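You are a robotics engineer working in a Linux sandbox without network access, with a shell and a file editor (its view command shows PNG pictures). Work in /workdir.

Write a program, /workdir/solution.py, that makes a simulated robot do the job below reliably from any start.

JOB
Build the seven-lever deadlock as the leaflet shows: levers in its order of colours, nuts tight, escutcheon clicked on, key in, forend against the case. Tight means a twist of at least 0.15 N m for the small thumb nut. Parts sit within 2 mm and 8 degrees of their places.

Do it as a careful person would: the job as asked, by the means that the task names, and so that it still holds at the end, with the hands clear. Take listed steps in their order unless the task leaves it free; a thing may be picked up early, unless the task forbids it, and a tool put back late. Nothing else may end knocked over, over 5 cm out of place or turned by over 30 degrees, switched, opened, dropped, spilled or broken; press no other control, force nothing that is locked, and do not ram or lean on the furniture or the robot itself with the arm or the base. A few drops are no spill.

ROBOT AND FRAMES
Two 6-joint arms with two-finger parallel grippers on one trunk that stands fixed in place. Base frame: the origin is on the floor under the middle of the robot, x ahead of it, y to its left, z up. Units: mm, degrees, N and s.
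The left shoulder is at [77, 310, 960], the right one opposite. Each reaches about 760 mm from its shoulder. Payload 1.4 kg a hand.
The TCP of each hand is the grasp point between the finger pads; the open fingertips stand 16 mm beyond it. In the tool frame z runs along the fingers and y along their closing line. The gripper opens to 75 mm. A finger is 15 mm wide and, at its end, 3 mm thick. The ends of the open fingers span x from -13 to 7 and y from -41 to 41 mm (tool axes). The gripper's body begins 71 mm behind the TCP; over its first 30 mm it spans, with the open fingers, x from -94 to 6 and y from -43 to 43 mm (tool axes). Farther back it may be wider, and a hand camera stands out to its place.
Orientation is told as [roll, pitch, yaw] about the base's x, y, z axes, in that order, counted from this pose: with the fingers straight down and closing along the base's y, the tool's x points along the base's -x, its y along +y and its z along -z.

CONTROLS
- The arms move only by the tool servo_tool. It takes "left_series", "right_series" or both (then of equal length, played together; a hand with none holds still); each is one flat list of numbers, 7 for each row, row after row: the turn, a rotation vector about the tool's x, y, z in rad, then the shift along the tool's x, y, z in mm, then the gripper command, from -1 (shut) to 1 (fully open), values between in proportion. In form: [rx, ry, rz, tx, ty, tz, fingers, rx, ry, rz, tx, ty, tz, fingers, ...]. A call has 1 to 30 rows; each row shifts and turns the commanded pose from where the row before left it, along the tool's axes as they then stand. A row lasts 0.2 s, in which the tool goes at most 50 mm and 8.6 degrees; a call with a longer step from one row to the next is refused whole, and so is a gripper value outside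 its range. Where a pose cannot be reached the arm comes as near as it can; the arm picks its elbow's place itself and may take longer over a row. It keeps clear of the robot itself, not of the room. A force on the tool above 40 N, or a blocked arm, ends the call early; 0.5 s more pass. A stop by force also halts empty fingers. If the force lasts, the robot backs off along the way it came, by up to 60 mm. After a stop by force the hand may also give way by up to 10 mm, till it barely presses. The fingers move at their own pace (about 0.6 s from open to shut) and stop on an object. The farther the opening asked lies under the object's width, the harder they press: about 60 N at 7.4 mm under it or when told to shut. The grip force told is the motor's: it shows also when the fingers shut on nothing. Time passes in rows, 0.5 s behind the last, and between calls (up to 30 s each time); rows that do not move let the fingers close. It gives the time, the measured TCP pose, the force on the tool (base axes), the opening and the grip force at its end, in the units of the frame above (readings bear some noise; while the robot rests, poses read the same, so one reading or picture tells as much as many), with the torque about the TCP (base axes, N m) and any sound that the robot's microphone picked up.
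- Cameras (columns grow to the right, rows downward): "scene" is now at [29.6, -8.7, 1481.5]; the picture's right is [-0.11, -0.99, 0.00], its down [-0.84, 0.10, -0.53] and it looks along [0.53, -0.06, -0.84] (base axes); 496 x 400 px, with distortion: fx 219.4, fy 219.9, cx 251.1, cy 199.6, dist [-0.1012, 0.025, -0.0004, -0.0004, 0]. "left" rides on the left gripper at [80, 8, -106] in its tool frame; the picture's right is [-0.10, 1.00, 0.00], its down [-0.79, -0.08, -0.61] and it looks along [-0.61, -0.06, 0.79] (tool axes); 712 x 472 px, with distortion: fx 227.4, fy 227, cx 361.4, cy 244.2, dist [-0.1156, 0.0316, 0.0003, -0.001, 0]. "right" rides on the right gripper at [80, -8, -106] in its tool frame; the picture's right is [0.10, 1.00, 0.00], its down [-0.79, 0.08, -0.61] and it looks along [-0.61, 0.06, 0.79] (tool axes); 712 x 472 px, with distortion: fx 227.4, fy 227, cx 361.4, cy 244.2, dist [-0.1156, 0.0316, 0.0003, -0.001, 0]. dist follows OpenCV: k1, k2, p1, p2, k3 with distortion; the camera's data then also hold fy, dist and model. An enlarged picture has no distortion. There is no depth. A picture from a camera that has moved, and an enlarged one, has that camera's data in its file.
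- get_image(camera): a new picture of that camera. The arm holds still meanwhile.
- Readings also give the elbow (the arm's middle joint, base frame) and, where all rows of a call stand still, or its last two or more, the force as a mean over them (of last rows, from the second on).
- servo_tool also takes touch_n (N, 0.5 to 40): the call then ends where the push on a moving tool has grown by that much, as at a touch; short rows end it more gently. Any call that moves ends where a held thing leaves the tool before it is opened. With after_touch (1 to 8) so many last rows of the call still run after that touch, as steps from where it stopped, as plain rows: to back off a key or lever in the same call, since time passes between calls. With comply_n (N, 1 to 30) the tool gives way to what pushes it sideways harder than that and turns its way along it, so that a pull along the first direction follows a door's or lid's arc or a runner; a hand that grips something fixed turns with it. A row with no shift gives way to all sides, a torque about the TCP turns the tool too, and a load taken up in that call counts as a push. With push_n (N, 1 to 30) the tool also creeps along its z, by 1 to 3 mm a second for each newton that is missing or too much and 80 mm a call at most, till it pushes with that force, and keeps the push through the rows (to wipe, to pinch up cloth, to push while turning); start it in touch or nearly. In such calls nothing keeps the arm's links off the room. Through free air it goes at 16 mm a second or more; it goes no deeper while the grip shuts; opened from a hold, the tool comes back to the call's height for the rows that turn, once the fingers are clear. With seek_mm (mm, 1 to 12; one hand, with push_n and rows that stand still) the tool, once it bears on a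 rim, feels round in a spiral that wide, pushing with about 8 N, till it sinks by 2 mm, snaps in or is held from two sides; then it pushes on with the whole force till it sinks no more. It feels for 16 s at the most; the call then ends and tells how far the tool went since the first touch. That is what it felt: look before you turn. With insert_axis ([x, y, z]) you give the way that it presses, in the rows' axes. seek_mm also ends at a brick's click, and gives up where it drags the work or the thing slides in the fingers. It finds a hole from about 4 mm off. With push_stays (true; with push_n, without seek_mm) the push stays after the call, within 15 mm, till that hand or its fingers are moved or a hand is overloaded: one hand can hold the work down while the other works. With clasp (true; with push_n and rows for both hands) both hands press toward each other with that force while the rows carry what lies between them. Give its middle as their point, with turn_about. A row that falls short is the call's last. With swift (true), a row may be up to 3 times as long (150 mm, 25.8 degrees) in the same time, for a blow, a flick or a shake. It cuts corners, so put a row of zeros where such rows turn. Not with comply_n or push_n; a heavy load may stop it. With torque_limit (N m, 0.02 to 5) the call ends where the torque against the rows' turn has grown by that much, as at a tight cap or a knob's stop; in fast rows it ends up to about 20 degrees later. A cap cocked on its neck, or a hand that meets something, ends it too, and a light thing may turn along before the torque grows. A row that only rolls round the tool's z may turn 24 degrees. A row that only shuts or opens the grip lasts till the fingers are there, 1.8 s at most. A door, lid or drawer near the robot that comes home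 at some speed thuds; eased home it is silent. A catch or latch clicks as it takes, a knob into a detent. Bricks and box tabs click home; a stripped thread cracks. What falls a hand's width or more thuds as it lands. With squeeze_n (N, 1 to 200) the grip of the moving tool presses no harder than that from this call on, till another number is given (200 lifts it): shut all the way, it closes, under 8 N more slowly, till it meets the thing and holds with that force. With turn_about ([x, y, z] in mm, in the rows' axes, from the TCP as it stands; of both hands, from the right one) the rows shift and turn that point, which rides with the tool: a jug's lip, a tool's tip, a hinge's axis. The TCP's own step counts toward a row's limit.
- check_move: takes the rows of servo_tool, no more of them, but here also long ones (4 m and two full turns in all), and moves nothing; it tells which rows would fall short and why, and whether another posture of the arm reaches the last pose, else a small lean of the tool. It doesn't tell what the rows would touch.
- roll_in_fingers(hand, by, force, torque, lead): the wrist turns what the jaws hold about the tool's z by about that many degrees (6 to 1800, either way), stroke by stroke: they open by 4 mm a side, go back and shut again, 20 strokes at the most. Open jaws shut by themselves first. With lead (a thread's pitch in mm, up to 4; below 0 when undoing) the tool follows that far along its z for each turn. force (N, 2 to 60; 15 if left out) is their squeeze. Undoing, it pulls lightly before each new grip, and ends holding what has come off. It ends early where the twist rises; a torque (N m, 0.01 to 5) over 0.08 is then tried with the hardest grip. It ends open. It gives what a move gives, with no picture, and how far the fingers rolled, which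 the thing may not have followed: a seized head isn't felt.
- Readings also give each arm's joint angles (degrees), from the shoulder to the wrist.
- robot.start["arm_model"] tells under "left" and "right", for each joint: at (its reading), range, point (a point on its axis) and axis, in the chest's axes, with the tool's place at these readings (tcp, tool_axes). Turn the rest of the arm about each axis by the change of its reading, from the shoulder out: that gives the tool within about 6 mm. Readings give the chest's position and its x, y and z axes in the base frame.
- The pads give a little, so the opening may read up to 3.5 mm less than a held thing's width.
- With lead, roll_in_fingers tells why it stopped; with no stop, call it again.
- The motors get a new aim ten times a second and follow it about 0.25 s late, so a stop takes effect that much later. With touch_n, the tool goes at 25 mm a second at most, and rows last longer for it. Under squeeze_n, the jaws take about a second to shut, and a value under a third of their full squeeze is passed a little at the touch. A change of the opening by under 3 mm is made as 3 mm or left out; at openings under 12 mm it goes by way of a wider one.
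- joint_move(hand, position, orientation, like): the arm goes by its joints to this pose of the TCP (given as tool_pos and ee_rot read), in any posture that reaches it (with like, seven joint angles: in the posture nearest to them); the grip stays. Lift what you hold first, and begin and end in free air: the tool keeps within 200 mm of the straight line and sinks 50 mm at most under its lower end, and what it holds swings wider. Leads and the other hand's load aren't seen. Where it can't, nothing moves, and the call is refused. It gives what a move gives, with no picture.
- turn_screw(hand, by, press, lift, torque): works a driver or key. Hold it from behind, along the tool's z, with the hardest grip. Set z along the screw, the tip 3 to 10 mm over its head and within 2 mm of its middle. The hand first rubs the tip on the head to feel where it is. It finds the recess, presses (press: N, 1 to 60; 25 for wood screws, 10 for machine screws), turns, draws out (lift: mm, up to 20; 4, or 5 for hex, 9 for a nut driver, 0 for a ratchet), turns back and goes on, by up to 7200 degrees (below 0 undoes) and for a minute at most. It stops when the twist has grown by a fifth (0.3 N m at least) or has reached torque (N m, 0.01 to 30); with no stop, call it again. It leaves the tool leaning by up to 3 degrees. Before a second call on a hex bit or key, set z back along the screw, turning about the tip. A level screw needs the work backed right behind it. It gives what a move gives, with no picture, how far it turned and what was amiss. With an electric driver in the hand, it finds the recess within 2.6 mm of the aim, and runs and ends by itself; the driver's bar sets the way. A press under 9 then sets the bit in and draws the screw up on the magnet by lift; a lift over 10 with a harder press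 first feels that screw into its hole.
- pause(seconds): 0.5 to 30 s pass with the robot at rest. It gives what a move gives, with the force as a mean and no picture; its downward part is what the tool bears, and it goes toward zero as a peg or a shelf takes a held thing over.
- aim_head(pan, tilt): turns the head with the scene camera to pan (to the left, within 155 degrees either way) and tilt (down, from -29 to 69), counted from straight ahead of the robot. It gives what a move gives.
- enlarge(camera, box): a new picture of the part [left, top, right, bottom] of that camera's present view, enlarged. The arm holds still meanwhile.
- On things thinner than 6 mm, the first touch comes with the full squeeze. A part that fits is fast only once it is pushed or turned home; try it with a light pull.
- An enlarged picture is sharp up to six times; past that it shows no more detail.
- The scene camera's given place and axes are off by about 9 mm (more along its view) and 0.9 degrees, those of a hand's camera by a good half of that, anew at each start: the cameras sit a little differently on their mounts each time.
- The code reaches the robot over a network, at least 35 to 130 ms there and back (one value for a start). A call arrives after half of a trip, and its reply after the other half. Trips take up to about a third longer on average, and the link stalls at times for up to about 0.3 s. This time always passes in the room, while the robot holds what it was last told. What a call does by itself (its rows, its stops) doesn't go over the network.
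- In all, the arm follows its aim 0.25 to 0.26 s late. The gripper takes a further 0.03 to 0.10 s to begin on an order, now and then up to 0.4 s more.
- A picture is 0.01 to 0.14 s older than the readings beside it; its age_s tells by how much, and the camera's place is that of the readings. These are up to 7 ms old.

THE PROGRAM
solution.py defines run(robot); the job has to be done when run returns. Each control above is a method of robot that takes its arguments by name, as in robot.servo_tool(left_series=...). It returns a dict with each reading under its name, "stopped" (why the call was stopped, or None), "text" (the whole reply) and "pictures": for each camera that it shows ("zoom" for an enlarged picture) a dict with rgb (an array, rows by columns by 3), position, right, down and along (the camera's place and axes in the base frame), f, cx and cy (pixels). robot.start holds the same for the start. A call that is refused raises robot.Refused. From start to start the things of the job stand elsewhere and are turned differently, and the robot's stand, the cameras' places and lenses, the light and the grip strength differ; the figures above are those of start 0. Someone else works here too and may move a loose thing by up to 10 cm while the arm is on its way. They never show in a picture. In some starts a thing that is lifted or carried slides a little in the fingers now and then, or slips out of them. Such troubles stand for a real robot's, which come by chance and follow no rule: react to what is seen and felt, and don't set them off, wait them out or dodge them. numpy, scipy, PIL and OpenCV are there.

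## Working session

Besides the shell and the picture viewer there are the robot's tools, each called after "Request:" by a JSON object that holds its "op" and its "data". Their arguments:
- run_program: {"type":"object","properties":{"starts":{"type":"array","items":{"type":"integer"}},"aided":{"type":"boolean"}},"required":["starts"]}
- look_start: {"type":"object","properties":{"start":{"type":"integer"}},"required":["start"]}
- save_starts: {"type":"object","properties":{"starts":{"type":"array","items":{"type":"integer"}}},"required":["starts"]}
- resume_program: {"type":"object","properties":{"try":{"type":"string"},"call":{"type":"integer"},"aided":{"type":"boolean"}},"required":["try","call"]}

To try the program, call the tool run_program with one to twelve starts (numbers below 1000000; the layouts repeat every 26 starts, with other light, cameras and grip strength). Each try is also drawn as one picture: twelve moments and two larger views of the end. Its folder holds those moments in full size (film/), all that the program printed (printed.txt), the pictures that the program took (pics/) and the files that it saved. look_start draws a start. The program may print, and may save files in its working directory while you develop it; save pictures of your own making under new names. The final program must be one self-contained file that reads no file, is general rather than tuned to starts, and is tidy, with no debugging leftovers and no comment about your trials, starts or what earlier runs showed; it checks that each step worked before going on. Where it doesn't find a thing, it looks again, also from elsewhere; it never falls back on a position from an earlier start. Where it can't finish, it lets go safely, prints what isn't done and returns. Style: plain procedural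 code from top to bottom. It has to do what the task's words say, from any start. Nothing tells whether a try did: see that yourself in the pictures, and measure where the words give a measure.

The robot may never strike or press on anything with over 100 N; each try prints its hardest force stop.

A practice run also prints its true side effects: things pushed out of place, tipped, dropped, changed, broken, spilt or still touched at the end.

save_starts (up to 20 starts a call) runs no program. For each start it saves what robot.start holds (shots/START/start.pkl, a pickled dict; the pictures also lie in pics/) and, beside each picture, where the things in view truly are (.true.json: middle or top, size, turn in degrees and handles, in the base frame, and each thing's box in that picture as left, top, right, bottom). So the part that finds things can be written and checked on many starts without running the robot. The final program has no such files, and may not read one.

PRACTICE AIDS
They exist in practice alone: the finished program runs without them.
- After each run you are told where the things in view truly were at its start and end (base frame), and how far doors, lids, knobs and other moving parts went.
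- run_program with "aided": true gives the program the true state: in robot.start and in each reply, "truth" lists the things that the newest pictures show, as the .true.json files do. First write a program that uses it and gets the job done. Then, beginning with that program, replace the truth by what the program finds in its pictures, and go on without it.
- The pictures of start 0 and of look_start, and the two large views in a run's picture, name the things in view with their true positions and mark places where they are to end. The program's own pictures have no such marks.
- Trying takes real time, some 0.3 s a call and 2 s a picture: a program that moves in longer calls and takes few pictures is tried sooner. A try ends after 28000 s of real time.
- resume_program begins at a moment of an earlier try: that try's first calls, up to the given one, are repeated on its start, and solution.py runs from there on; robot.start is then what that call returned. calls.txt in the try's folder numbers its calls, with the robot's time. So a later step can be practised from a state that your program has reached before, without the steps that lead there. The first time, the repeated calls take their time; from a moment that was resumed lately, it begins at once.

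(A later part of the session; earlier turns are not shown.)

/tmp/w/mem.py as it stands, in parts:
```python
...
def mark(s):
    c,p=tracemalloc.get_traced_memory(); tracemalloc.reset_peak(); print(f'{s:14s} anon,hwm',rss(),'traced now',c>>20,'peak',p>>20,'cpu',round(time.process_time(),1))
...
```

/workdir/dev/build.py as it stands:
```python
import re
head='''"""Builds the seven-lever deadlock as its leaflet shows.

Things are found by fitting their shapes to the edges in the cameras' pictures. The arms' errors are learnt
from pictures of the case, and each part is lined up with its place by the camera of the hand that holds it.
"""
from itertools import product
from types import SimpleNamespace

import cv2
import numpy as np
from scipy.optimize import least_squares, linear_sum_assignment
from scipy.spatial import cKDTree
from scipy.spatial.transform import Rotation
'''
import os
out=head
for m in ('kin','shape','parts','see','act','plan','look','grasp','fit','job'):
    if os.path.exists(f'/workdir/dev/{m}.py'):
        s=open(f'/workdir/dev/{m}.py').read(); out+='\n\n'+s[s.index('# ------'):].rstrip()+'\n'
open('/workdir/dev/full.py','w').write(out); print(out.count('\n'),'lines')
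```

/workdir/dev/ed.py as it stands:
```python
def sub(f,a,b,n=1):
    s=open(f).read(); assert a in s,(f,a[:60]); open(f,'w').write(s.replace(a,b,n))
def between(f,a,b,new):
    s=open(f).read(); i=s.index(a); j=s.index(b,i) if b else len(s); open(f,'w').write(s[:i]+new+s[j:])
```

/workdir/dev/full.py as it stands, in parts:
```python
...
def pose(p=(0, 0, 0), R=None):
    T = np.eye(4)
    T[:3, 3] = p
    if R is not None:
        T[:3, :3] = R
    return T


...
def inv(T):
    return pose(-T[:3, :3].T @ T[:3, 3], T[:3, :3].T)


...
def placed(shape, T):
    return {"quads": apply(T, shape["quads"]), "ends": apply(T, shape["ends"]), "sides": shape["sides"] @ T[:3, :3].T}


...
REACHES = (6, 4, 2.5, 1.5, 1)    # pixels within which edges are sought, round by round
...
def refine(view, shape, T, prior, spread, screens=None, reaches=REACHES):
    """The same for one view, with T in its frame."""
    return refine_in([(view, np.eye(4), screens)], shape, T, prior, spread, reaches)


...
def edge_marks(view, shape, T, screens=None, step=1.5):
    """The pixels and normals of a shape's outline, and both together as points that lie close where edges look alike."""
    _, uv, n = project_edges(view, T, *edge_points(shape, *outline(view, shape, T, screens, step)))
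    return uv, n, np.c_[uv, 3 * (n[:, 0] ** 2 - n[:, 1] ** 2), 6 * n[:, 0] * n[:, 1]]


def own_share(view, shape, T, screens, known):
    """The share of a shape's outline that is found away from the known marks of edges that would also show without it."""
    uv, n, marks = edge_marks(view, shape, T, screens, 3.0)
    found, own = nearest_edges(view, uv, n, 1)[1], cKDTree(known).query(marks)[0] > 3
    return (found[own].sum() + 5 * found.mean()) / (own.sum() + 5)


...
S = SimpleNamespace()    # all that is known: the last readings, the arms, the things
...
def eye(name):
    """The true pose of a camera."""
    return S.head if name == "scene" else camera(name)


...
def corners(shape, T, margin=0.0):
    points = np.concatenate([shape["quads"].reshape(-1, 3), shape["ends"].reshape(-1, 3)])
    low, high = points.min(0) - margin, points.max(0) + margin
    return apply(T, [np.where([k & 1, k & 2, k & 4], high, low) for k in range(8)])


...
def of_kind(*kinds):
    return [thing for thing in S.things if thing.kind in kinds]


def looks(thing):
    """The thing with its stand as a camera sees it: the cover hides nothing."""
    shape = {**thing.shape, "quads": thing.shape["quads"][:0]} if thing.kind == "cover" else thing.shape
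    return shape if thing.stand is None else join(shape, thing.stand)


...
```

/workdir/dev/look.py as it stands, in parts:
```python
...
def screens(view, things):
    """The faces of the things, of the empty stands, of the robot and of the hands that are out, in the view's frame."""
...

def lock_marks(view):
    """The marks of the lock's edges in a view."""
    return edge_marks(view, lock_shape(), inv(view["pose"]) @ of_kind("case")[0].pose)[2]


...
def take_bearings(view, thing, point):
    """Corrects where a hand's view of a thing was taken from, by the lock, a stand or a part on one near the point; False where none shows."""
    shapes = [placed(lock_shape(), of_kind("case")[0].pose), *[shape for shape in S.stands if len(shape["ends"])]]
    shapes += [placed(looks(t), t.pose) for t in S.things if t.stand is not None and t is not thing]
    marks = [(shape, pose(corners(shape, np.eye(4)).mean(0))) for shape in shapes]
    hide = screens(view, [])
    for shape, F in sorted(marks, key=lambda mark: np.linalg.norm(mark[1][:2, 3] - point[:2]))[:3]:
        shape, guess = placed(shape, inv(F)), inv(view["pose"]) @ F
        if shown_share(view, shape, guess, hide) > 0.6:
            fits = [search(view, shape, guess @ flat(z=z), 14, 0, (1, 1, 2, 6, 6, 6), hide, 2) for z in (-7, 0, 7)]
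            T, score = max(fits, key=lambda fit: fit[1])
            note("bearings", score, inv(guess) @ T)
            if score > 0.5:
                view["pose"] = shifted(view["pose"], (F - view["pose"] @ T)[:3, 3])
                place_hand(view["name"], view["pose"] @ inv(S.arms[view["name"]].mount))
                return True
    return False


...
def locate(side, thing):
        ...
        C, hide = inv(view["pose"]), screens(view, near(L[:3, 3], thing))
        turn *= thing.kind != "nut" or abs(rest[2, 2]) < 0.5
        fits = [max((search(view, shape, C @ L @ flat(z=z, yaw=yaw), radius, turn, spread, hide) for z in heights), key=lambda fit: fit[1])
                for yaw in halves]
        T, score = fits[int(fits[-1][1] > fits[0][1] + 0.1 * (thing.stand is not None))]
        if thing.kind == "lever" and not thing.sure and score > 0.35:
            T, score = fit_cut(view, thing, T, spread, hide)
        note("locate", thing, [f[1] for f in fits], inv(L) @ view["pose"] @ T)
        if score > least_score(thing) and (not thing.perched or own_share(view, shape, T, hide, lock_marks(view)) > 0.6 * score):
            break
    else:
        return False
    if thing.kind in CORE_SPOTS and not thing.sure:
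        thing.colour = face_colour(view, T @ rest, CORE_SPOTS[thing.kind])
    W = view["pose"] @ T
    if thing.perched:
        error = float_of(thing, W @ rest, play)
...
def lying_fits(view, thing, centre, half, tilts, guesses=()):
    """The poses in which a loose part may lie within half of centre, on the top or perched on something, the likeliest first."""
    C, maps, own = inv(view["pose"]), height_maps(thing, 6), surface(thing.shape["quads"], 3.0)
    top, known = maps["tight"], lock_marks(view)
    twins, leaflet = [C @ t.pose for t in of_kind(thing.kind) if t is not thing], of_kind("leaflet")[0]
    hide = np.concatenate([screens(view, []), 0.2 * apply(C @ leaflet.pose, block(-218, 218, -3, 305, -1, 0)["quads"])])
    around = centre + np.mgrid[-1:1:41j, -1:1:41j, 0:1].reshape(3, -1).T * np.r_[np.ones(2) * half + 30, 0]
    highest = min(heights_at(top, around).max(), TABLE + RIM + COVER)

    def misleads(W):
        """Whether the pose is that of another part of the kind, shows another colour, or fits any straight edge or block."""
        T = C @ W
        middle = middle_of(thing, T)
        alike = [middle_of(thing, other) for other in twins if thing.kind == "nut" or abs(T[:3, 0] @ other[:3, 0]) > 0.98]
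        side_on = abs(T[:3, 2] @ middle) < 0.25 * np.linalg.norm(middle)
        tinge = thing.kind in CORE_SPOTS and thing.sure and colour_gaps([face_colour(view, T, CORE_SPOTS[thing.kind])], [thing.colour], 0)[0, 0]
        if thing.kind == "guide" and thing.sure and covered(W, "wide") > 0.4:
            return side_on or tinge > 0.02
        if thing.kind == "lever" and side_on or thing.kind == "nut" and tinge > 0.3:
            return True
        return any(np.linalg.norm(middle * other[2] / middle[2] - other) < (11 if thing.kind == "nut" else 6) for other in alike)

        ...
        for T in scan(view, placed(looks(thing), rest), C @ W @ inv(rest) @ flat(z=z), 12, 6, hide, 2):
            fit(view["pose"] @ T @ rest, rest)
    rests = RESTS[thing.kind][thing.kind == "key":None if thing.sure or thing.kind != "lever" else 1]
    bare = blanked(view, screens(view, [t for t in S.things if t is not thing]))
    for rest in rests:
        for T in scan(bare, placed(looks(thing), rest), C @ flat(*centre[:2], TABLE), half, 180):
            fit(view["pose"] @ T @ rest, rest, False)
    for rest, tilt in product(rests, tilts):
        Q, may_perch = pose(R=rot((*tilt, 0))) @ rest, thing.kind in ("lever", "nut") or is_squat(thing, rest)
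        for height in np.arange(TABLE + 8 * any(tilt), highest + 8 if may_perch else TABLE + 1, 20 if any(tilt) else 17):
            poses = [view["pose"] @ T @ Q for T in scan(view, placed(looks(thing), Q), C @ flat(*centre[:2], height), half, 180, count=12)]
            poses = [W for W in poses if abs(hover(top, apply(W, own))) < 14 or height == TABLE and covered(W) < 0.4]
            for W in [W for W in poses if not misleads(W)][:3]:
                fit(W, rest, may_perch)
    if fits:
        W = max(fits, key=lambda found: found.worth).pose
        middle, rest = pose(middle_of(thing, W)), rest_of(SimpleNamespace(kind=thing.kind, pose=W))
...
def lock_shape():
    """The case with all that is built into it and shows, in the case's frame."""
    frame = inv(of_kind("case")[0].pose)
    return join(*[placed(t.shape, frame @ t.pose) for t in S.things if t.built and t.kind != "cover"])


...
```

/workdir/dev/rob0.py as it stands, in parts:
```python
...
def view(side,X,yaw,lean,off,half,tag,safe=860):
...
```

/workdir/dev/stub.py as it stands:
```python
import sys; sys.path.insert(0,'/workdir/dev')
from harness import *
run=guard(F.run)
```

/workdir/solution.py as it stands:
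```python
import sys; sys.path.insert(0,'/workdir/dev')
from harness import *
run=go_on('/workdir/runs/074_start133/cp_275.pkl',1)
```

View /workdir/pics/m.png

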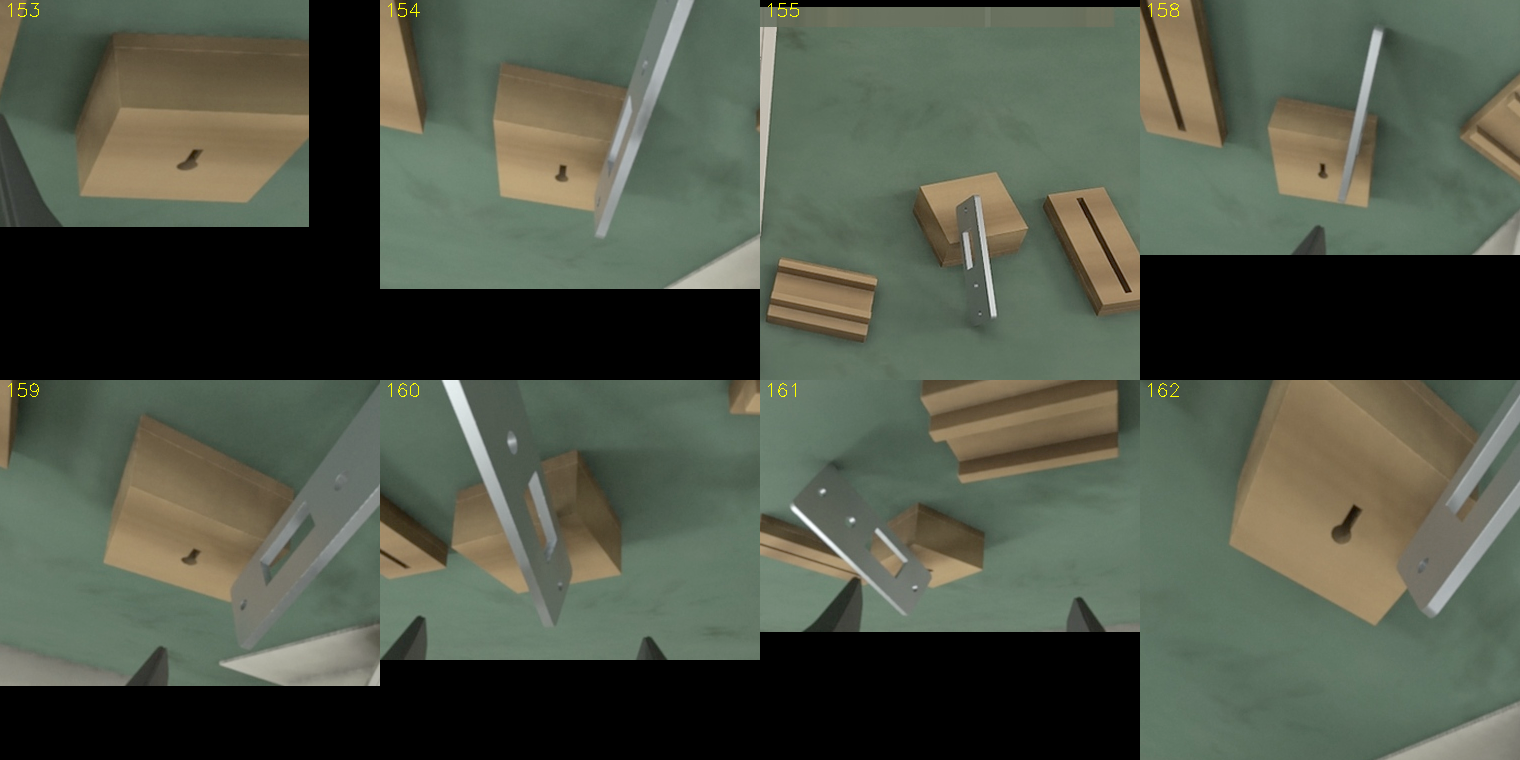

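```bash
cd /workdir/dev; cat > e.py <<'E'
from ed import *
sub('look.py','thing.kind in ("lever", "nut") or is_squat','thing.kind in ("lever", "nut", "forend") or is_squat')
sub('look.py','''def lock_marks(view):
    """The marks of the lock's edges in a view."""
    return edge_marks(view, lock_shape(), inv(view["pose"]) @ of_kind("case")[0].pose)[2]
''','''def landmarks(without):
    """The lock, the empty stands and the parts on stands, each as a shape round its middle and the pose of that."""
    shapes = [placed(lock_shape(), of_kind("case")[0].pose), *[shape for shape in S.stands if len(shape["ends"])]]
    shapes += [placed(looks(t), t.pose) for t in S.things if t.stand is not None and t is not without]
    middles = [pose(corners(shape, np.eye(4)).mean(0)) for shape in shapes]
    return [(placed(shape, inv(F)), F) for shape, F in zip(shapes, middles)]


def known_marks(view, without):
    """The marks of the landmarks' edges in a view."""
    marks = []
    for shape, F in landmarks(without):
        guess = inv(view["pose"]) @ F
        T, score = refine(view, shape, guess, guess, (1, 1, 2, 4, 4, 4), reaches=(12, *REACHES))
        marks.append(edge_marks(view, shape, T if score > 0.4 else guess)[2])
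    return np.concatenate(marks)
''')
sub('look.py','''    """Corrects where a hand's view of a thing was taken from, by the lock, a stand or a part on one near the point; False where none shows."""
    shapes = [placed(lock_shape(), of_kind("case")[0].pose), *[shape for shape in S.stands if len(shape["ends"])]]
    shapes += [placed(looks(t), t.pose) for t in S.things if t.stand is not None and t is not thing]
    marks = [(shape, pose(corners(shape, np.eye(4)).mean(0))) for shape in shapes]
    hide = screens(view, [])
    for shape, F in sorted(marks, key=lambda mark: np.linalg.norm(mark[1][:2, 3] - point[:2]))[:3]:
        shape, guess = placed(shape, inv(F)), inv(view["pose"]) @ F
''','''    """Corrects where a hand's view of a thing was taken from, by a landmark near the point; False where none shows."""
    hide = screens(view, [])
    for shape, F in sorted(landmarks(thing), key=lambda mark: np.linalg.norm(mark[1][:2, 3] - point[:2]))[:3]:
        guess = inv(view["pose"]) @ F
''')
sub('look.py','own_share(view, shape, T, hide, lock_marks(view))','own_share(view, shape, T, hide, known_marks(view, thing))')
sub('look.py','top, known = maps["tight"], lock_marks(view)','top, known = maps["tight"], known_marks(view, thing)')
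sub('fit.py','lock_marks(view)','known_marks(view, thing)')
E
python3 e.py; python3 build.py; cd /tmp/w; python3 lf.py 074_136:655 640,-285 80 154 155 158 161 162 163
```

```text
2527 lines
154 ((0.83 5.72 True [615.4 -271.0 751.4|11.6 -12.7 101.7]) (0.87 5.18 True [603.4 -273.4 750.1|25.7 5.5 103.4]) (0.87 5.15 True [599.1 -275.1 752.9|28.0 8.5 103.4])) 26
155 ((0.49 2.64 True [612.9 -355.9 777.6|105.0 -87.6 82.1]) (0.50 2.38 True [613.4 -353.3 774.6|97.3 -83.7 87.5]) (0.49 2.14 True [612.4 -353.7 774.2|98.2 -84.9 93.9])) 15
158 ((0.88 4.00 True [600.8 -284.9 772.4|-3.1 3.2 -84.2]) (0.88 3.97 True [600.8 -284.9 772.5|3.1 3.0 95.6]) (0.89 3.66 True [579.9 -287.1 767.4|-32.6 29.7 -80.6])) 17
161 ((0.62 3.38 True [619.7 -372.4 764.6|-53.1 55.8 82.0]) (0.60 2.64 True [621.9 -371.7 762.5|-51.9 50.3 85.0]) (0.53 2.41 True [622.9 -372.0 763.6|-57.6 48.7 83.3])) 17
162 ((0.85 6.59 True [613.8 -256.7 752.9|41.9 4.4 111.6])) 55
163 () 274
```

View /workdir/pics/m.png

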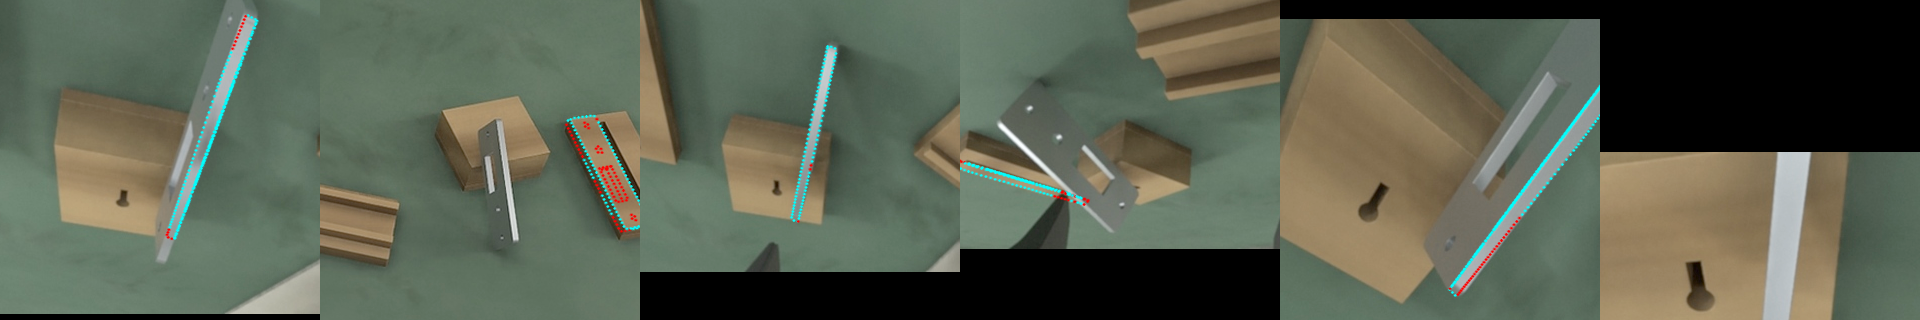

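```bash
cd /workdir/dev; cat > e.py <<'E'
from ed import *
sub('look.py','thing.kind in ("lever", "nut", "forend") or is_squat','thing.kind in ("lever", "nut") or is_squat')
sub('look.py','side_on = abs(T[:3, 2] @ middle)','side_on = abs(T[:3, 0 if thing.kind == "forend" else 2] @ middle)')
sub('look.py','if thing.kind == "lever" and side_on or','if thing.kind in ("lever", "forend") and side_on or')
E
python3 e.py; python3 build.py; cd /tmp/w; timeout 200 python3 lf.py 074_137:385 490,-245 20 106 | cut -c1-200; timeout 100 python3 lf.py 074_137:385 602,-288 20 135 | cut -c1-200; timeout 100 python3 lf.py 074_138:575 595,-40 30 137 141 | cut -c1-200; cd /workdir; cp dev/stub.py solution.py
```

```text
2527 lines
106 () 12
135 () 10
137 ((0.71 2.14 False [600.3 -35.8 749.0|88.8 16.5 16.6]) (0.69 2.06 False [599.8 -35.5 749.8|88.8 16.5 16.5]) (0.74 2.06 True [599.7 -35.6 749.8|86.5 16.1 17.0])) 10
141 ((0.69 1.88 True [600.9 -34.7 749.3|86.0 17.3 17.7]) (0.66 1.85 False [600.9 -34.5 749.3|88.7 17.5 17.5]) (0.68 1.68 True [599.6 -46.1 757.1|9.2 -109.6 -104.4])) 8
```

Request:
{"op": "run_program", "data": {"starts": [139,140,141,142,143,144,145,146,147,148,149,150], "aided": true}}

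```text
start 139: the program ran to its end; ended at 1760 s after 706 calls; force stops 0; side effects: none; picture: runs/077_start139/film.png
truly, at the start (base frame, mm): deadlock slide middle [319.0, -170.0, 751.0], turned -66.0 degrees; key guide middle [523.0, -289.0, 751.0], turned -171.0 degrees; deadlock lever middle [366.0, 157.0, 759.0], turned -153.0 degrees; deadlock lever middle [519.0, 290.0, 759.0], turned 174.0 degrees; deadlock lever middle [318.0, 263.0, 759.0], turned -154.0 degrees; deadlock lever middle [514.0, 174.0, 759.0], turned 179.0 degrees; deadlock lever middle [390.0, 104.0, 759.0], turned -158.0 degrees; deadlock lever middle [342.0, 210.0, 759.0], turned -154.0 degrees; deadlock lever middle [517.0, 232.0, 759.0], turned 179.0 degrees; deadlock cover middle [437.0, -159.0, 760.0], turned -103.0 degrees; deadlock key middle [567.0, -145.0, 781.0], turned -116.0 degrees; deadlock forend middle [528.0, -374.0, 763.0], turned -70.0 degrees; small thumb nut middle [300.0, -310.0, 745.0], turned -30.0 degrees; small thumb nut middle [413.0, -416.0, 745.0], turned 143.0 degrees; keyhole escutcheon middle [601.0, -262.0, 746.0], turned 58.0 degrees; cover rest middle [437.0, -159.0, 749.0], turned -103.0 degrees
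truly, at the end (base frame, mm): deadlock slide middle [495.0, -19.0, 776.0], turned -90.0 degrees; key guide middle [470.0, -1.0, 776.0], turned -90.0 degrees; deadlock lever middle [496.0, 4.0, 770.0], turned -88.0 degrees; deadlock lever middle [495.0, 4.0, 783.0], turned -89.0 degrees; deadlock lever middle [496.0, 4.0, 775.0], turned -88.0 degrees; deadlock lever middle [495.0, 4.0, 786.0], turned -90.0 degrees; deadlock lever middle [496.0, 4.0, 780.0], turned -88.0 degrees; deadlock lever middle [496.0, 4.0, 773.0], turned -88.0 degrees; deadlock lever middle [496.0, 4.0, 778.0], turned -88.0 degrees; deadlock cover middle [485.0, -5.0, 790.0], turned -90.0 degrees; deadlock key middle [474.0, -1.0, 800.0], turned -90.0 degrees; deadlock forend middle [484.0, -57.0, 774.0], turned -90.0 degrees; small thumb nut middle [468.0, 34.0, 798.0], turned 175.0 degrees; small thumb nut middle [469.0, -41.0, 798.0], turned 53.0 degrees; keyhole escutcheon middle [470.0, -1.0, 794.0], turned -89.0 degrees; latch plate middle [385.0, -661.0, 760.0], turned 3.0 degrees
The deadlock is built.

start 140: the program ran to its end; ended at 1675 s after 704 calls; force stops 0; side effects: none; picture: runs/077_start140/film.png
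truly, at the start (base frame, mm): deadlock slide middle [630.0, -89.0, 751.0], turned -11.0 degrees; key guide middle [343.0, -339.0, 751.0], turned -175.0 degrees; deadlock lever middle [372.0, 134.0, 759.0], turned 170.0 degrees; deadlock lever middle [569.0, 229.0, 759.0], turned -152.0 degrees; deadlock lever middle [396.0, 247.0, 759.0], turned 169.0 degrees; deadlock lever middle [629.0, 130.0, 759.0], turned -147.0 degrees; deadlock lever middle [361.0, 77.0, 759.0], turned 165.0 degrees; deadlock lever middle [384.0, 190.0, 759.0], turned 169.0 degrees; deadlock lever middle [599.0, 179.0, 759.0], turned -147.0 degrees; deadlock cover middle [413.0, -200.0, 760.0], turned -89.0 degrees; deadlock key middle [638.0, -208.0, 781.0], turned -95.0 degrees; deadlock forend middle [637.0, -283.0, 763.0], turned -90.0 degrees; small thumb nut middle [542.0, -186.0, 745.0], turned -176.0 degrees; small thumb nut middle [439.0, -474.0, 745.0], turned 37.0 degrees; keyhole escutcheon middle [528.0, -267.0, 746.0], turned -78.0 degrees; latch plate middle [435.0, -661.0, 760.0], turned 3.0 degrees
truly, at the end (base frame, mm): deadlock slide middle [545.0, -19.0, 776.0], turned -91.0 degrees; key guide middle [520.0, -1.0, 776.0], turned -90.0 degrees; deadlock lever middle [545.0, 4.0, 770.0], turned -89.0 degrees; deadlock lever middle [545.0, 4.0, 783.0], turned -90.0 degrees; deadlock lever middle [545.0, 4.0, 775.0], turned -89.0 degrees; deadlock lever middle [545.0, 4.0, 778.0], turned -89.0 degrees; deadlock lever middle [545.0, 4.0, 780.0], turned -89.0 degrees; deadlock lever middle [545.0, 4.0, 773.0], turned -89.0 degrees; deadlock lever middle [544.0, 4.0, 786.0], turned -92.0 degrees; deadlock cover middle [535.0, -5.0, 790.0], turned -91.0 degrees; deadlock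 key middle [522.0, -1.0, 800.0], turned -90.0 degrees; deadlock forend middle [535.0, -57.0, 774.0], turned -91.0 degrees; small thumb nut middle [519.0, -41.0, 798.0], turned 148.0 degrees; small thumb nut middle [518.0, 34.0, 798.0], turned 55.0 degrees; keyhole escutcheon middle [520.0, -1.0, 794.0], turned -91.0 degrees; latch plate middle [435.0, -661.0, 760.0], turned 3.0 degrees
The deadlock is built.

start 141: the program ran to its end; ended at 2032 s after 783 calls; force stops 0; side effects: none; picture: runs/077_start141/film.png
truly, at the start (base frame, mm): deadlock slide middle [267.0, -150.0, 751.0], turned -170.0 degrees; key guide middle [239.0, -441.0, 751.0], turned -116.0 degrees; deadlock lever middle [196.0, 157.0, 759.0], turned 176.0 degrees; deadlock lever middle [400.0, 192.0, 759.0], turned -157.0 degrees; deadlock lever middle [208.0, 272.0, 759.0], turned 175.0 degrees; deadlock lever middle [451.0, 87.0, 759.0], turned -152.0 degrees; deadlock lever middle [190.0, 99.0, 759.0], turned 171.0 degrees; deadlock lever middle [202.0, 214.0, 759.0], turned 175.0 degrees; deadlock lever middle [426.0, 139.0, 759.0], turned -152.0 degrees; deadlock cover middle [362.0, -249.0, 760.0], turned -102.0 degrees; deadlock key middle [470.0, -228.0, 781.0], turned -80.0 degrees; deadlock forend middle [459.0, -403.0, 763.0], turned -104.0 degrees; small thumb nut middle [286.0, -374.0, 745.0], turned 47.0 degrees; small thumb nut middle [235.0, -362.0, 745.0], turned -161.0 degrees; keyhole escutcheon middle [484.0, -296.0, 746.0], turned 171.0 degrees; cover rest middle [362.0, -249.0, 749.0], turned -102.0 degrees
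truly, at the end (base frame, mm): deadlock slide middle [395.0, -68.0, 776.0], turned -90.0 degrees; key guide middle [370.0, -51.0, 776.0], turned -90.0 degrees; deadlock lever middle [395.0, -46.0, 770.0], turned -90.0 degrees; deadlock lever middle [395.0, -46.0, 783.0], turned -90.0 degrees; deadlock lever middle [395.0, -46.0, 775.0], turned -90.0 degrees; deadlock lever middle [395.0, -46.0, 786.0], turned -90.0 degrees; deadlock lever middle [395.0, -46.0, 780.0], turned -90.0 degrees; deadlock lever middle [395.0, -46.0, 773.0], turned -90.0 degrees; deadlock lever middle [395.0, -46.0, 778.0], turned -89.0 degrees; deadlock cover middle [385.0, -55.0, 790.0], turned -90.0 degrees; deadlock key middle [373.0, -52.0, 800.0], turned -90.0 degrees; deadlock forend middle [385.0, -107.0, 775.0], turned -90.0 degrees; small thumb nut middle [368.0, -16.0, 798.0], turned -49.0 degrees; small thumb nut middle [369.0, -91.0, 798.0], turned 88.0 degrees; keyhole escutcheon middle [370.0, -51.0, 794.0], turned -90.0 degrees; long lever rest middle [201.0, 190.0, 749.0], turned -94.0 degrees
The deadlock is built.

start 142: the program ran to its end; ended at 1645 s after 657 calls; force stops 0; side effects: none; picture: runs/077_start142/film.png
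truly, at the start (base frame, mm): deadlock slide middle [339.0, 10.0, 751.0], turned -9.0 degrees; key guide middle [411.0, -116.0, 751.0], turned 145.0 degrees; deadlock lever middle [338.0, 283.0, 759.0], turned 165.0 degrees; deadlock lever middle [461.0, 329.0, 759.0], turned -172.0 degrees; deadlock lever middle [372.0, 394.0, 759.0], turned 164.0 degrees; deadlock lever middle [484.0, 215.0, 759.0], turned -167.0 degrees; deadlock lever middle [321.0, 227.0, 759.0], turned 160.0 degrees; deadlock lever middle [355.0, 338.0, 759.0], turned 164.0 degrees; deadlock lever middle [473.0, 272.0, 759.0], turned -167.0 degrees; deadlock cover middle [482.0, -126.0, 760.0], turned -94.0 degrees; deadlock key middle [566.0, -155.0, 781.0], turned -83.0 degrees; deadlock forend middle [684.0, -161.0, 763.0], turned -102.0 degrees; small thumb nut middle [358.0, -213.0, 745.0], turned -24.0 degrees; small thumb nut middle [530.0, -231.0, 745.0], turned 37.0 degrees; keyhole escutcheon middle [583.0, -243.0, 746.0], turned 175.0 degrees; long lever rest middle [347.0, 311.0, 749.0], turned -107.0 degrees
truly, at the end (base frame, mm): deadlock slide middle [495.0, 31.0, 776.0], turned -91.0 degrees; key guide middle [470.0, 49.0, 776.0], turned -89.0 degrees; deadlock lever middle [495.0, 54.0, 770.0], turned -90.0 degrees; deadlock lever middle [495.0, 54.0, 783.0], turned -91.0 degrees; deadlock lever middle [494.0, 54.0, 775.0], turned -91.0 degrees; deadlock lever middle [494.0, 54.0, 786.0], turned -91.0 degrees; deadlock lever middle [494.0, 54.0, 780.0], turned -91.0 degrees; deadlock lever middle [495.0, 54.0, 773.0], turned -90.0 degrees; deadlock lever middle [495.0, 54.0, 778.0], turned -91.0 degrees; deadlock cover middle [485.0, 45.0, 790.0], turned -90.0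 degrees; deadlock key middle [474.0, 48.0, 800.0], turned -89.0 degrees; deadlock forend middle [485.0, -7.0, 775.0], turned -90.0 degrees; small thumb nut middle [469.0, 9.0, 798.0], turned -179.0 degrees; small thumb nut middle [468.0, 84.0, 798.0], turned 77.0 degrees; keyhole escutcheon middle [470.0, 49.0, 794.0], turned -90.0 degrees; long lever rest middle [347.0, 311.0, 749.0], turned -107.0 degrees
The deadlock is built.

start 143: the program ran to its end; ended at 1665 s after 668 calls; force stops 0; side effects: none; picture: runs/077_start143/film.png
truly, at the start (base frame, mm): deadlock slide middle [325.0, -180.0, 751.0], turned 2.0 degrees; key guide middle [501.0, -45.0, 751.0], turned 162.0 degrees; deadlock lever middle [349.0, 211.0, 759.0], turned 179.0 degrees; deadlock lever middle [464.0, 364.0, 759.0], turned 176.0 degrees; deadlock lever middle [356.0, 327.0, 759.0], turned 178.0 degrees; deadlock lever middle [461.0, 248.0, 759.0], turned -179.0 degrees; deadlock lever middle [345.0, 153.0, 759.0], turned 174.0 degrees; deadlock lever middle [352.0, 269.0, 759.0], turned 178.0 degrees; deadlock lever middle [462.0, 306.0, 759.0], turned -179.0 degrees; deadlock cover middle [345.0, -63.0, 760.0], turned -92.0 degrees; deadlock key middle [648.0, -132.0, 781.0], turned -118.0 degrees; deadlock forend middle [698.0, -250.0, 763.0], turned -126.0 degrees; small thumb nut middle [421.0, -257.0, 745.0], turned 45.0 degrees; small thumb nut middle [534.0, -431.0, 745.0], turned 79.0 degrees; keyhole escutcheon middle [568.0, -233.0, 746.0], turned 176.0 degrees; cover rest middle [345.0, -63.0, 749.0], turned -92.0 degrees
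truly, at the end (base frame, mm): deadlock slide middle [495.0, 32.0, 776.0], turned -90.0 degrees; key guide middle [470.0, 49.0, 776.0], turned -90.0 degrees; deadlock lever middle [495.0, 54.0, 770.0], turned -89.0 degrees; deadlock lever middle [495.0, 54.0, 783.0], turned -90.0 degrees; deadlock lever middle [495.0, 54.0, 775.0], turned -90.0 degrees; deadlock lever middle [495.0, 54.0, 786.0], turned -90.0 degrees; deadlock lever middle [495.0, 54.0, 780.0], turned -90.0 degrees; deadlock lever middle [495.0, 54.0, 773.0], turned -90.0 degrees; deadlock lever middle [495.0, 54.0, 778.0], turned -90.0 degrees; deadlock cover middle [485.0, 45.0, 790.0], turned -90.0 degrees; deadlock key middle [474.0, 49.0, 800.0], turned -90.0 degrees; deadlock forend middle [485.0, -7.0, 774.0], turned -90.0 degrees; small thumb nut middle [468.0, 84.0, 798.0], turned 79.0 degrees; small thumb nut middle [469.0, 9.0, 798.0], turned -90.0 degrees; keyhole escutcheon middle [470.0, 49.0, 794.0], turned -90.0 degrees; latch plate middle [385.0, -611.0, 760.0], turned 3.0 degrees
The deadlock is built.

start 144: the program ran to its end; ended at 1551 s after 636 calls; force stops 0; side effects: none; picture: runs/077_start144/film.png
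truly, at the start (base frame, mm): deadlock slide middle [416.0, -117.0, 751.0], turned -82.0 degrees; key guide middle [338.0, -15.0, 751.0], turned -57.0 degrees; deadlock lever middle [407.0, 122.0, 759.0], turned -174.0 degrees; deadlock lever middle [504.0, 236.0, 759.0], turned 178.0 degrees; deadlock lever middle [399.0, 238.0, 759.0], turned -175.0 degrees; deadlock lever middle [505.0, 120.0, 759.0], turned -177.0 degrees; deadlock lever middle [411.0, 65.0, 759.0], turned -179.0 degrees; deadlock lever middle [403.0, 180.0, 759.0], turned -175.0 degrees; deadlock lever middle [504.0, 178.0, 759.0], turned -177.0 degrees; deadlock cover middle [475.0, -240.0, 760.0], turned -90.0 degrees; deadlock key middle [554.0, -247.0, 781.0], turned -94.0 degrees; deadlock forend middle [574.0, -421.0, 763.0], turned -88.0 degrees; small thumb nut middle [346.0, -300.0, 745.0], turned -103.0 degrees; small thumb nut middle [493.0, -456.0, 745.0], turned -90.0 degrees; keyhole escutcheon middle [634.0, -287.0, 746.0], turned 159.0 degrees; long lever rest middle [405.0, 151.0, 749.0], turned -86.0 degrees
truly, at the end (base frame, mm): deadlock slide middle [495.0, -69.0, 776.0], turned -90.0 degrees; key guide middle [470.0, -51.0, 776.0], turned -90.0 degrees; deadlock lever middle [495.0, -46.0, 770.0], turned -91.0 degrees; deadlock lever middle [496.0, -46.0, 783.0], turned -88.0 degrees; deadlock lever middle [495.0, -46.0, 775.0], turned -91.0 degrees; deadlock lever middle [496.0, -46.0, 778.0], turned -88.0 degrees; deadlock lever middle [495.0, -46.0, 780.0], turned -90.0 degrees; deadlock lever middle [495.0, -46.0, 773.0], turned -91.0 degrees; deadlock lever middle [495.0, -46.0, 786.0], turned -90.0 degrees; deadlock cover middle [485.0, -55.0, 790.0],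 turned -91.0 degrees; deadlock key middle [473.0, -51.0, 800.0], turned -90.0 degrees; deadlock forend middle [485.0, -107.0, 774.0], turned -90.0 degrees; small thumb nut middle [469.0, -91.0, 798.0], turned 161.0 degrees; small thumb nut middle [468.0, -16.0, 798.0], turned -85.0 degrees; keyhole escutcheon middle [470.0, -51.0, 794.0], turned -90.0 degrees; long lever rest middle [405.0, 151.0, 749.0], turned -86.0 degrees
The deadlock is built.

start 145: the program ran to its end; ended at 1986 s after 803 calls; force stops 0; side effects: none; picture: runs/077_start145/film.png
truly, at the start (base frame, mm): deadlock slide middle [495.0, 160.0, 751.0], turned 1.0 degrees; key guide middle [328.0, -59.0, 751.0], turned 154.0 degrees; deadlock lever middle [353.0, 240.0, 759.0], turned -164.0 degrees; deadlock lever middle [500.0, 346.0, 759.0], turned 166.0 degrees; deadlock lever middle [324.0, 353.0, 759.0], turned -165.0 degrees; deadlock lever middle [478.0, 232.0, 759.0], turned 171.0 degrees; deadlock lever middle [367.0, 184.0, 759.0], turned -169.0 degrees; deadlock lever middle [339.0, 297.0, 759.0], turned -165.0 degrees; deadlock lever middle [489.0, 289.0, 759.0], turned 171.0 degrees; deadlock cover middle [412.0, -126.0, 760.0], turned -88.0 degrees; deadlock key middle [572.0, -113.0, 781.0], turned -58.0 degrees; deadlock forend middle [704.0, -266.0, 763.0], turned -52.0 degrees; small thumb nut middle [283.0, -138.0, 745.0], turned -82.0 degrees; small thumb nut middle [468.0, -317.0, 745.0], turned 39.0 degrees; keyhole escutcheon middle [490.0, -141.0, 746.0], turned 120.0 degrees; latch plate middle [385.0, -611.0, 760.0], turned 3.0 degrees
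truly, at the end (base frame, mm): deadlock slide middle [495.0, 32.0, 776.0], turned -89.0 degrees; key guide middle [470.0, 49.0, 776.0], turned -90.0 degrees; deadlock lever middle [495.0, 54.0, 770.0], turned -90.0 degrees; deadlock lever middle [495.0, 54.0, 783.0], turned -90.0 degrees; deadlock lever middle [496.0, 54.0, 775.0], turned -89.0 degrees; deadlock lever middle [495.0, 54.0, 778.0], turned -89.0 degrees; deadlock lever middle [495.0, 54.0, 780.0], turned -90.0 degrees; deadlock lever middle [495.0, 54.0, 773.0], turned -90.0 degrees; deadlock lever middle [495.0, 54.0, 786.0], turned -91.0 degrees; deadlock cover middle [485.0, 44.0, 790.0], turned -90.0 degrees; deadlock key middle [474.0, 49.0, 800.0], turned -90.0 degrees; deadlock forend middle [485.0, -7.0, 775.0], turned -90.0 degrees; small thumb nut middle [469.0, 9.0, 798.0], turned -77.0 degrees; small thumb nut middle [468.0, 84.0, 798.0], turned 142.0 degrees; keyhole escutcheon middle [470.0, 48.0, 794.0], turned -92.0 degrees; long lever rest middle [346.0, 268.0, 749.0], turned -76.0 degrees
The deadlock is built.

start 146: the program ran to its end; ended at 1944 s after 763 calls; force stops 0; side effects: none; picture: runs/077_start146/film.png
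truly, at the start (base frame, mm): deadlock slide middle [360.0, -338.0, 751.0], turned -154.0 degrees; key guide middle [778.0, -267.0, 751.0], turned 141.0 degrees; deadlock lever middle [353.0, 122.0, 759.0], turned 175.0 degrees; deadlock lever middle [595.0, 286.0, 759.0], turned 144.0 degrees; deadlock lever middle [366.0, 237.0, 759.0], turned 174.0 degrees; deadlock lever middle [532.0, 189.0, 759.0], turned 149.0 degrees; deadlock lever middle [346.0, 64.0, 759.0], turned 170.0 degrees; deadlock lever middle [360.0, 179.0, 759.0], turned 174.0 degrees; deadlock lever middle [563.0, 238.0, 759.0], turned 149.0 degrees; deadlock cover middle [438.0, -215.0, 760.0], turned -94.0 degrees; deadlock key middle [631.0, -170.0, 781.0], turned -68.0 degrees; deadlock forend middle [537.0, -357.0, 763.0], turned -81.0 degrees; small thumb nut middle [322.0, -192.0, 745.0], turned -92.0 degrees; small thumb nut middle [539.0, -448.0, 745.0], turned 116.0 degrees; keyhole escutcheon middle [517.0, -242.0, 746.0], turned -74.0 degrees; cover rest middle [438.0, -215.0, 749.0], turned -94.0 degrees
truly, at the end (base frame, mm): deadlock slide middle [495.0, -19.0, 776.0], turned -90.0 degrees; key guide middle [470.0, -1.0, 776.0], turned -91.0 degrees; deadlock lever middle [496.0, 4.0, 770.0], turned -88.0 degrees; deadlock lever middle [495.0, 4.0, 783.0], turned -91.0 degrees; deadlock lever middle [496.0, 4.0, 775.0], turned -88.0 degrees; deadlock lever middle [495.0, 4.0, 786.0], turned -91.0 degrees; deadlock lever middle [495.0, 4.0, 780.0], turned -91.0 degrees; deadlock lever middle [496.0, 4.0, 773.0], turned -88.0 degrees; deadlock lever middle [495.0, 4.0, 778.0], turned -90.0 degrees; deadlock cover middle [485.0, -5.0, 790.0], turned -90.0 degrees; deadlock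 key middle [474.0, -2.0, 800.0], turned -91.0 degrees; deadlock forend middle [485.0, -57.0, 775.0], turned -90.0 degrees; small thumb nut middle [469.0, -41.0, 798.0], turned 162.0 degrees; small thumb nut middle [468.0, 34.0, 798.0], turned 143.0 degrees; keyhole escutcheon middle [470.0, -1.0, 794.0], turned -90.0 degrees; latch plate middle [385.0, -661.0, 760.0], turned 3.0 degrees
The deadlock is built.

start 147: the program ran to its end; ended at 1775 s after 722 calls; force stops 0; side effects: none; picture: runs/077_start147/film.png
truly, at the start (base frame, mm): deadlock slide middle [279.0, -132.0, 751.0], turned -105.0 degrees; key guide middle [599.0, -339.0, 751.0], turned -63.0 degrees; deadlock lever middle [403.0, 146.0, 759.0], turned 174.0 degrees; deadlock lever middle [520.0, 232.0, 759.0], turned 169.0 degrees; deadlock lever middle [419.0, 261.0, 759.0], turned 173.0 degrees; deadlock lever middle [505.0, 117.0, 759.0], turned 175.0 degrees; deadlock lever middle [395.0, 89.0, 759.0], turned 169.0 degrees; deadlock lever middle [411.0, 204.0, 759.0], turned 173.0 degrees; deadlock lever middle [513.0, 174.0, 759.0], turned 175.0 degrees; deadlock cover middle [457.0, -216.0, 760.0], turned -80.0 degrees; deadlock key middle [575.0, -166.0, 781.0], turned -74.0 degrees; deadlock forend middle [615.0, -417.0, 763.0], turned -53.0 degrees; small thumb nut middle [444.0, -386.0, 745.0], turned -165.0 degrees; small thumb nut middle [514.0, -425.0, 745.0], turned 90.0 degrees; keyhole escutcheon middle [559.0, -251.0, 746.0], turned -86.0 degrees; latch plate middle [385.0, -711.0, 760.0], turned 3.0 degrees
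truly, at the end (base frame, mm): deadlock slide middle [495.0, -69.0, 776.0], turned -90.0 degrees; key guide middle [470.0, -51.0, 776.0], turned -90.0 degrees; deadlock lever middle [496.0, -46.0, 770.0], turned -88.0 degrees; deadlock lever middle [495.0, -46.0, 783.0], turned -90.0 degrees; deadlock lever middle [495.0, -46.0, 775.0], turned -89.0 degrees; deadlock lever middle [495.0, -46.0, 786.0], turned -90.0 degrees; deadlock lever middle [495.0, -46.0, 780.0], turned -91.0 degrees; deadlock lever middle [495.0, -46.0, 773.0], turned -89.0 degrees; deadlock lever middle [495.0, -46.0, 778.0], turned -91.0 degrees; deadlock cover middle [485.0, -55.0, 790.0], turned -90.0 degrees; deadlock key middle [474.0, -51.0, 800.0], turned -89.0 degrees; deadlock forend middle [484.0, -107.0, 774.0], turned -90.0 degrees; small thumb nut middle [468.0, -16.0, 798.0], turned 115.0 degrees; small thumb nut middle [469.0, -91.0, 798.0], turned -64.0 degrees; keyhole escutcheon middle [470.0, -51.0, 794.0], turned -90.0 degrees; latch plate middle [385.0, -711.0, 760.0], turned 3.0 degrees
The deadlock is built.

start 148: the program ran to its end; ended at 1922 s after 746 calls; force stops 0; side effects: none; picture: runs/077_start148/film.png
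truly, at the start (base frame, mm): deadlock slide middle [387.0, -156.0, 751.0], turned 19.0 degrees; key guide middle [491.0, -382.0, 751.0], turned -80.0 degrees; deadlock lever middle [430.0, 162.0, 759.0], turned -177.0 degrees; deadlock lever middle [550.0, 142.0, 759.0], turned -171.0 degrees; deadlock lever middle [427.0, 278.0, 759.0], turned -178.0 degrees; deadlock lever middle [575.0, 28.0, 759.0], turned -166.0 degrees; deadlock lever middle [431.0, 104.0, 759.0], turned 178.0 degrees; deadlock lever middle [428.0, 220.0, 759.0], turned -178.0 degrees; deadlock lever middle [562.0, 85.0, 759.0], turned -166.0 degrees; deadlock cover middle [540.0, -279.0, 760.0], turned -84.0 degrees; deadlock key middle [646.0, -206.0, 781.0], turned -61.0 degrees; deadlock forend middle [668.0, -434.0, 763.0], turned -102.0 degrees; small thumb nut middle [431.0, -382.0, 745.0], turned -173.0 degrees; small thumb nut middle [531.0, -423.0, 745.0], turned -159.0 degrees; keyhole escutcheon middle [690.0, -354.0, 746.0], turned -101.0 degrees; long lever rest middle [429.0, 191.0, 749.0], turned -89.0 degrees
truly, at the end (base frame, mm): deadlock slide middle [545.0, -119.0, 776.0], turned -90.0 degrees; key guide middle [520.0, -101.0, 776.0], turned -90.0 degrees; deadlock lever middle [546.0, -96.0, 770.0], turned -88.0 degrees; deadlock lever middle [545.0, -96.0, 783.0], turned -90.0 degrees; deadlock lever middle [545.0, -96.0, 775.0], turned -90.0 degrees; deadlock lever middle [545.0, -96.0, 786.0], turned -90.0 degrees; deadlock lever middle [545.0, -96.0, 780.0], turned -90.0 degrees; deadlock lever middle [546.0, -96.0, 773.0], turned -88.0 degrees; deadlock lever middle [546.0, -96.0, 778.0], turned -88.0 degrees; deadlock cover middle [535.0, -105.0, 790.0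], turned -90.0 degrees; deadlock key middle [524.0, -101.0, 800.0], turned -90.0 degrees; deadlock forend middle [535.0, -157.0, 774.0], turned -90.0 degrees; small thumb nut middle [518.0, -66.0, 798.0], turned -60.0 degrees; small thumb nut middle [519.0, -141.0, 798.0], turned -129.0 degrees; keyhole escutcheon middle [520.0, -101.0, 794.0], turned -90.0 degrees; long lever rest middle [429.0, 191.0, 749.0], turned -89.0 degrees
The deadlock is built.

start 149: the program ran to its end; ended at 1742 s after 716 calls; force stops 0; side effects: none; picture: runs/077_start149/film.png
truly, at the start (base frame, mm): deadlock slide middle [651.0, -93.0, 751.0], turned -178.0 degrees; key guide middle [405.0, -66.0, 751.0], turned -180.0 degrees; deadlock lever middle [417.0, 167.0, 759.0], turned -157.0 degrees; deadlock lever middle [560.0, 249.0, 759.0], turned -161.0 degrees; deadlock lever middle [375.0, 275.0, 759.0], turned -158.0 degrees; deadlock lever middle [604.0, 141.0, 759.0], turned -156.0 degrees; deadlock lever middle [438.0, 113.0, 759.0], turned -162.0 degrees; deadlock lever middle [396.0, 221.0, 759.0], turned -158.0 degrees; deadlock lever middle [582.0, 195.0, 759.0], turned -156.0 degrees; deadlock cover middle [507.0, -119.0, 760.0], turned -88.0 degrees; deadlock key middle [660.0, -185.0, 781.0], turned -68.0 degrees; deadlock forend middle [723.0, -335.0, 763.0], turned -64.0 degrees; small thumb nut middle [423.0, -221.0, 745.0], turned -51.0 degrees; small thumb nut middle [472.0, -238.0, 745.0], turned -44.0 degrees; keyhole escutcheon middle [584.0, -239.0, 746.0], turned 116.0 degrees; long lever rest middle [407.0, 194.0, 749.0], turned -69.0 degrees
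truly, at the end (base frame, mm): deadlock slide middle [545.0, -19.0, 776.0], turned -90.0 degrees; key guide middle [520.0, -1.0, 776.0], turned -90.0 degrees; deadlock lever middle [546.0, 4.0, 770.0], turned -89.0 degrees; deadlock lever middle [545.0, 4.0, 783.0], turned -91.0 degrees; deadlock lever middle [546.0, 4.0, 775.0], turned -89.0 degrees; deadlock lever middle [546.0, 4.0, 778.0], turned -89.0 degrees; deadlock lever middle [546.0, 4.0, 780.0], turned -88.0 degrees; deadlock lever middle [546.0, 4.0, 773.0], turned -89.0 degrees; deadlock lever middle [545.0, 4.0, 786.0], turned -90.0 degrees; deadlock cover middle [536.0, -5.0, 790.0], turned -90.0 degrees; deadlock key middle [524.0, -2.0, 800.0], turned -90.0 degrees; deadlock forend middle [535.0, -57.0, 775.0], turned -90.0 degrees; small thumb nut middle [519.0, -41.0, 798.0], turned -45.0 degrees; small thumb nut middle [518.0, 34.0, 798.0], turned -43.0 degrees; keyhole escutcheon middle [521.0, -1.0, 794.0], turned -91.0 degrees; latch plate middle [435.0, -661.0, 760.0], turned 3.0 degrees
The deadlock is built.

start 150: the program ran to its end; ended at 1673 s after 657 calls; force stops 0; side effects: none; picture: runs/077_start150/film.png
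truly, at the start (base frame, mm): deadlock slide middle [269.0, -291.0, 751.0], turned 107.0 degrees; key guide middle [394.0, -354.0, 751.0], turned -170.0 degrees; deadlock lever middle [300.0, 33.0, 759.0], turned 164.0 degrees; deadlock lever middle [471.0, 237.0, 759.0], turned -161.0 degrees; deadlock lever middle [337.0, 143.0, 759.0], turned 163.0 degrees; deadlock lever middle [514.0, 129.0, 759.0], turned -156.0 degrees; deadlock lever middle [282.0, -22.0, 759.0], turned 159.0 degrees; deadlock lever middle [319.0, 88.0, 759.0], turned 163.0 degrees; deadlock lever middle [493.0, 183.0, 759.0], turned -156.0 degrees; deadlock cover middle [294.0, -148.0, 760.0], turned -127.0 degrees; deadlock key middle [555.0, -295.0, 781.0], turned -124.0 degrees; deadlock forend middle [620.0, -391.0, 763.0], turned -84.0 degrees; small thumb nut middle [441.0, -167.0, 745.0], turned -149.0 degrees; small thumb nut middle [423.0, -465.0, 745.0], turned -152.0 degrees; keyhole escutcheon middle [388.0, -205.0, 746.0], turned -99.0 degrees; long lever rest middle [309.0, 61.0, 749.0], turned -108.0 degrees
truly, at the end (base frame, mm): deadlock slide middle [445.0, -69.0, 776.0], turned -90.0 degrees; key guide middle [420.0, -51.0, 776.0], turned -90.0 degrees; deadlock lever middle [445.0, -46.0, 770.0], turned -90.0 degrees; deadlock lever middle [445.0, -46.0, 783.0], turned -90.0 degrees; deadlock lever middle [446.0, -46.0, 775.0], turned -88.0 degrees; deadlock lever middle [445.0, -46.0, 786.0], turned -90.0 degrees; deadlock lever middle [445.0, -46.0, 780.0], turned -89.0 degrees; deadlock lever middle [446.0, -46.0, 773.0], turned -88.0 degrees; deadlock lever middle [445.0, -46.0, 778.0], turned -90.0 degrees; deadlock cover middle [435.0, -55.0, 790.0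], turned -90.0 degrees; deadlock key middle [424.0, -52.0, 800.0], turned -90.0 degrees; deadlock forend middle [435.0, -107.0, 775.0], turned -90.0 degrees; small thumb nut middle [419.0, -91.0, 798.0], turned 122.0 degrees; small thumb nut middle [418.0, -16.0, 798.0], turned 129.0 degrees; keyhole escutcheon middle [420.0, -51.0, 794.0], turned -90.0 degrees; latch plate middle [335.0, -711.0, 760.0], turned 3.0 degrees
The deadlock is built.
```

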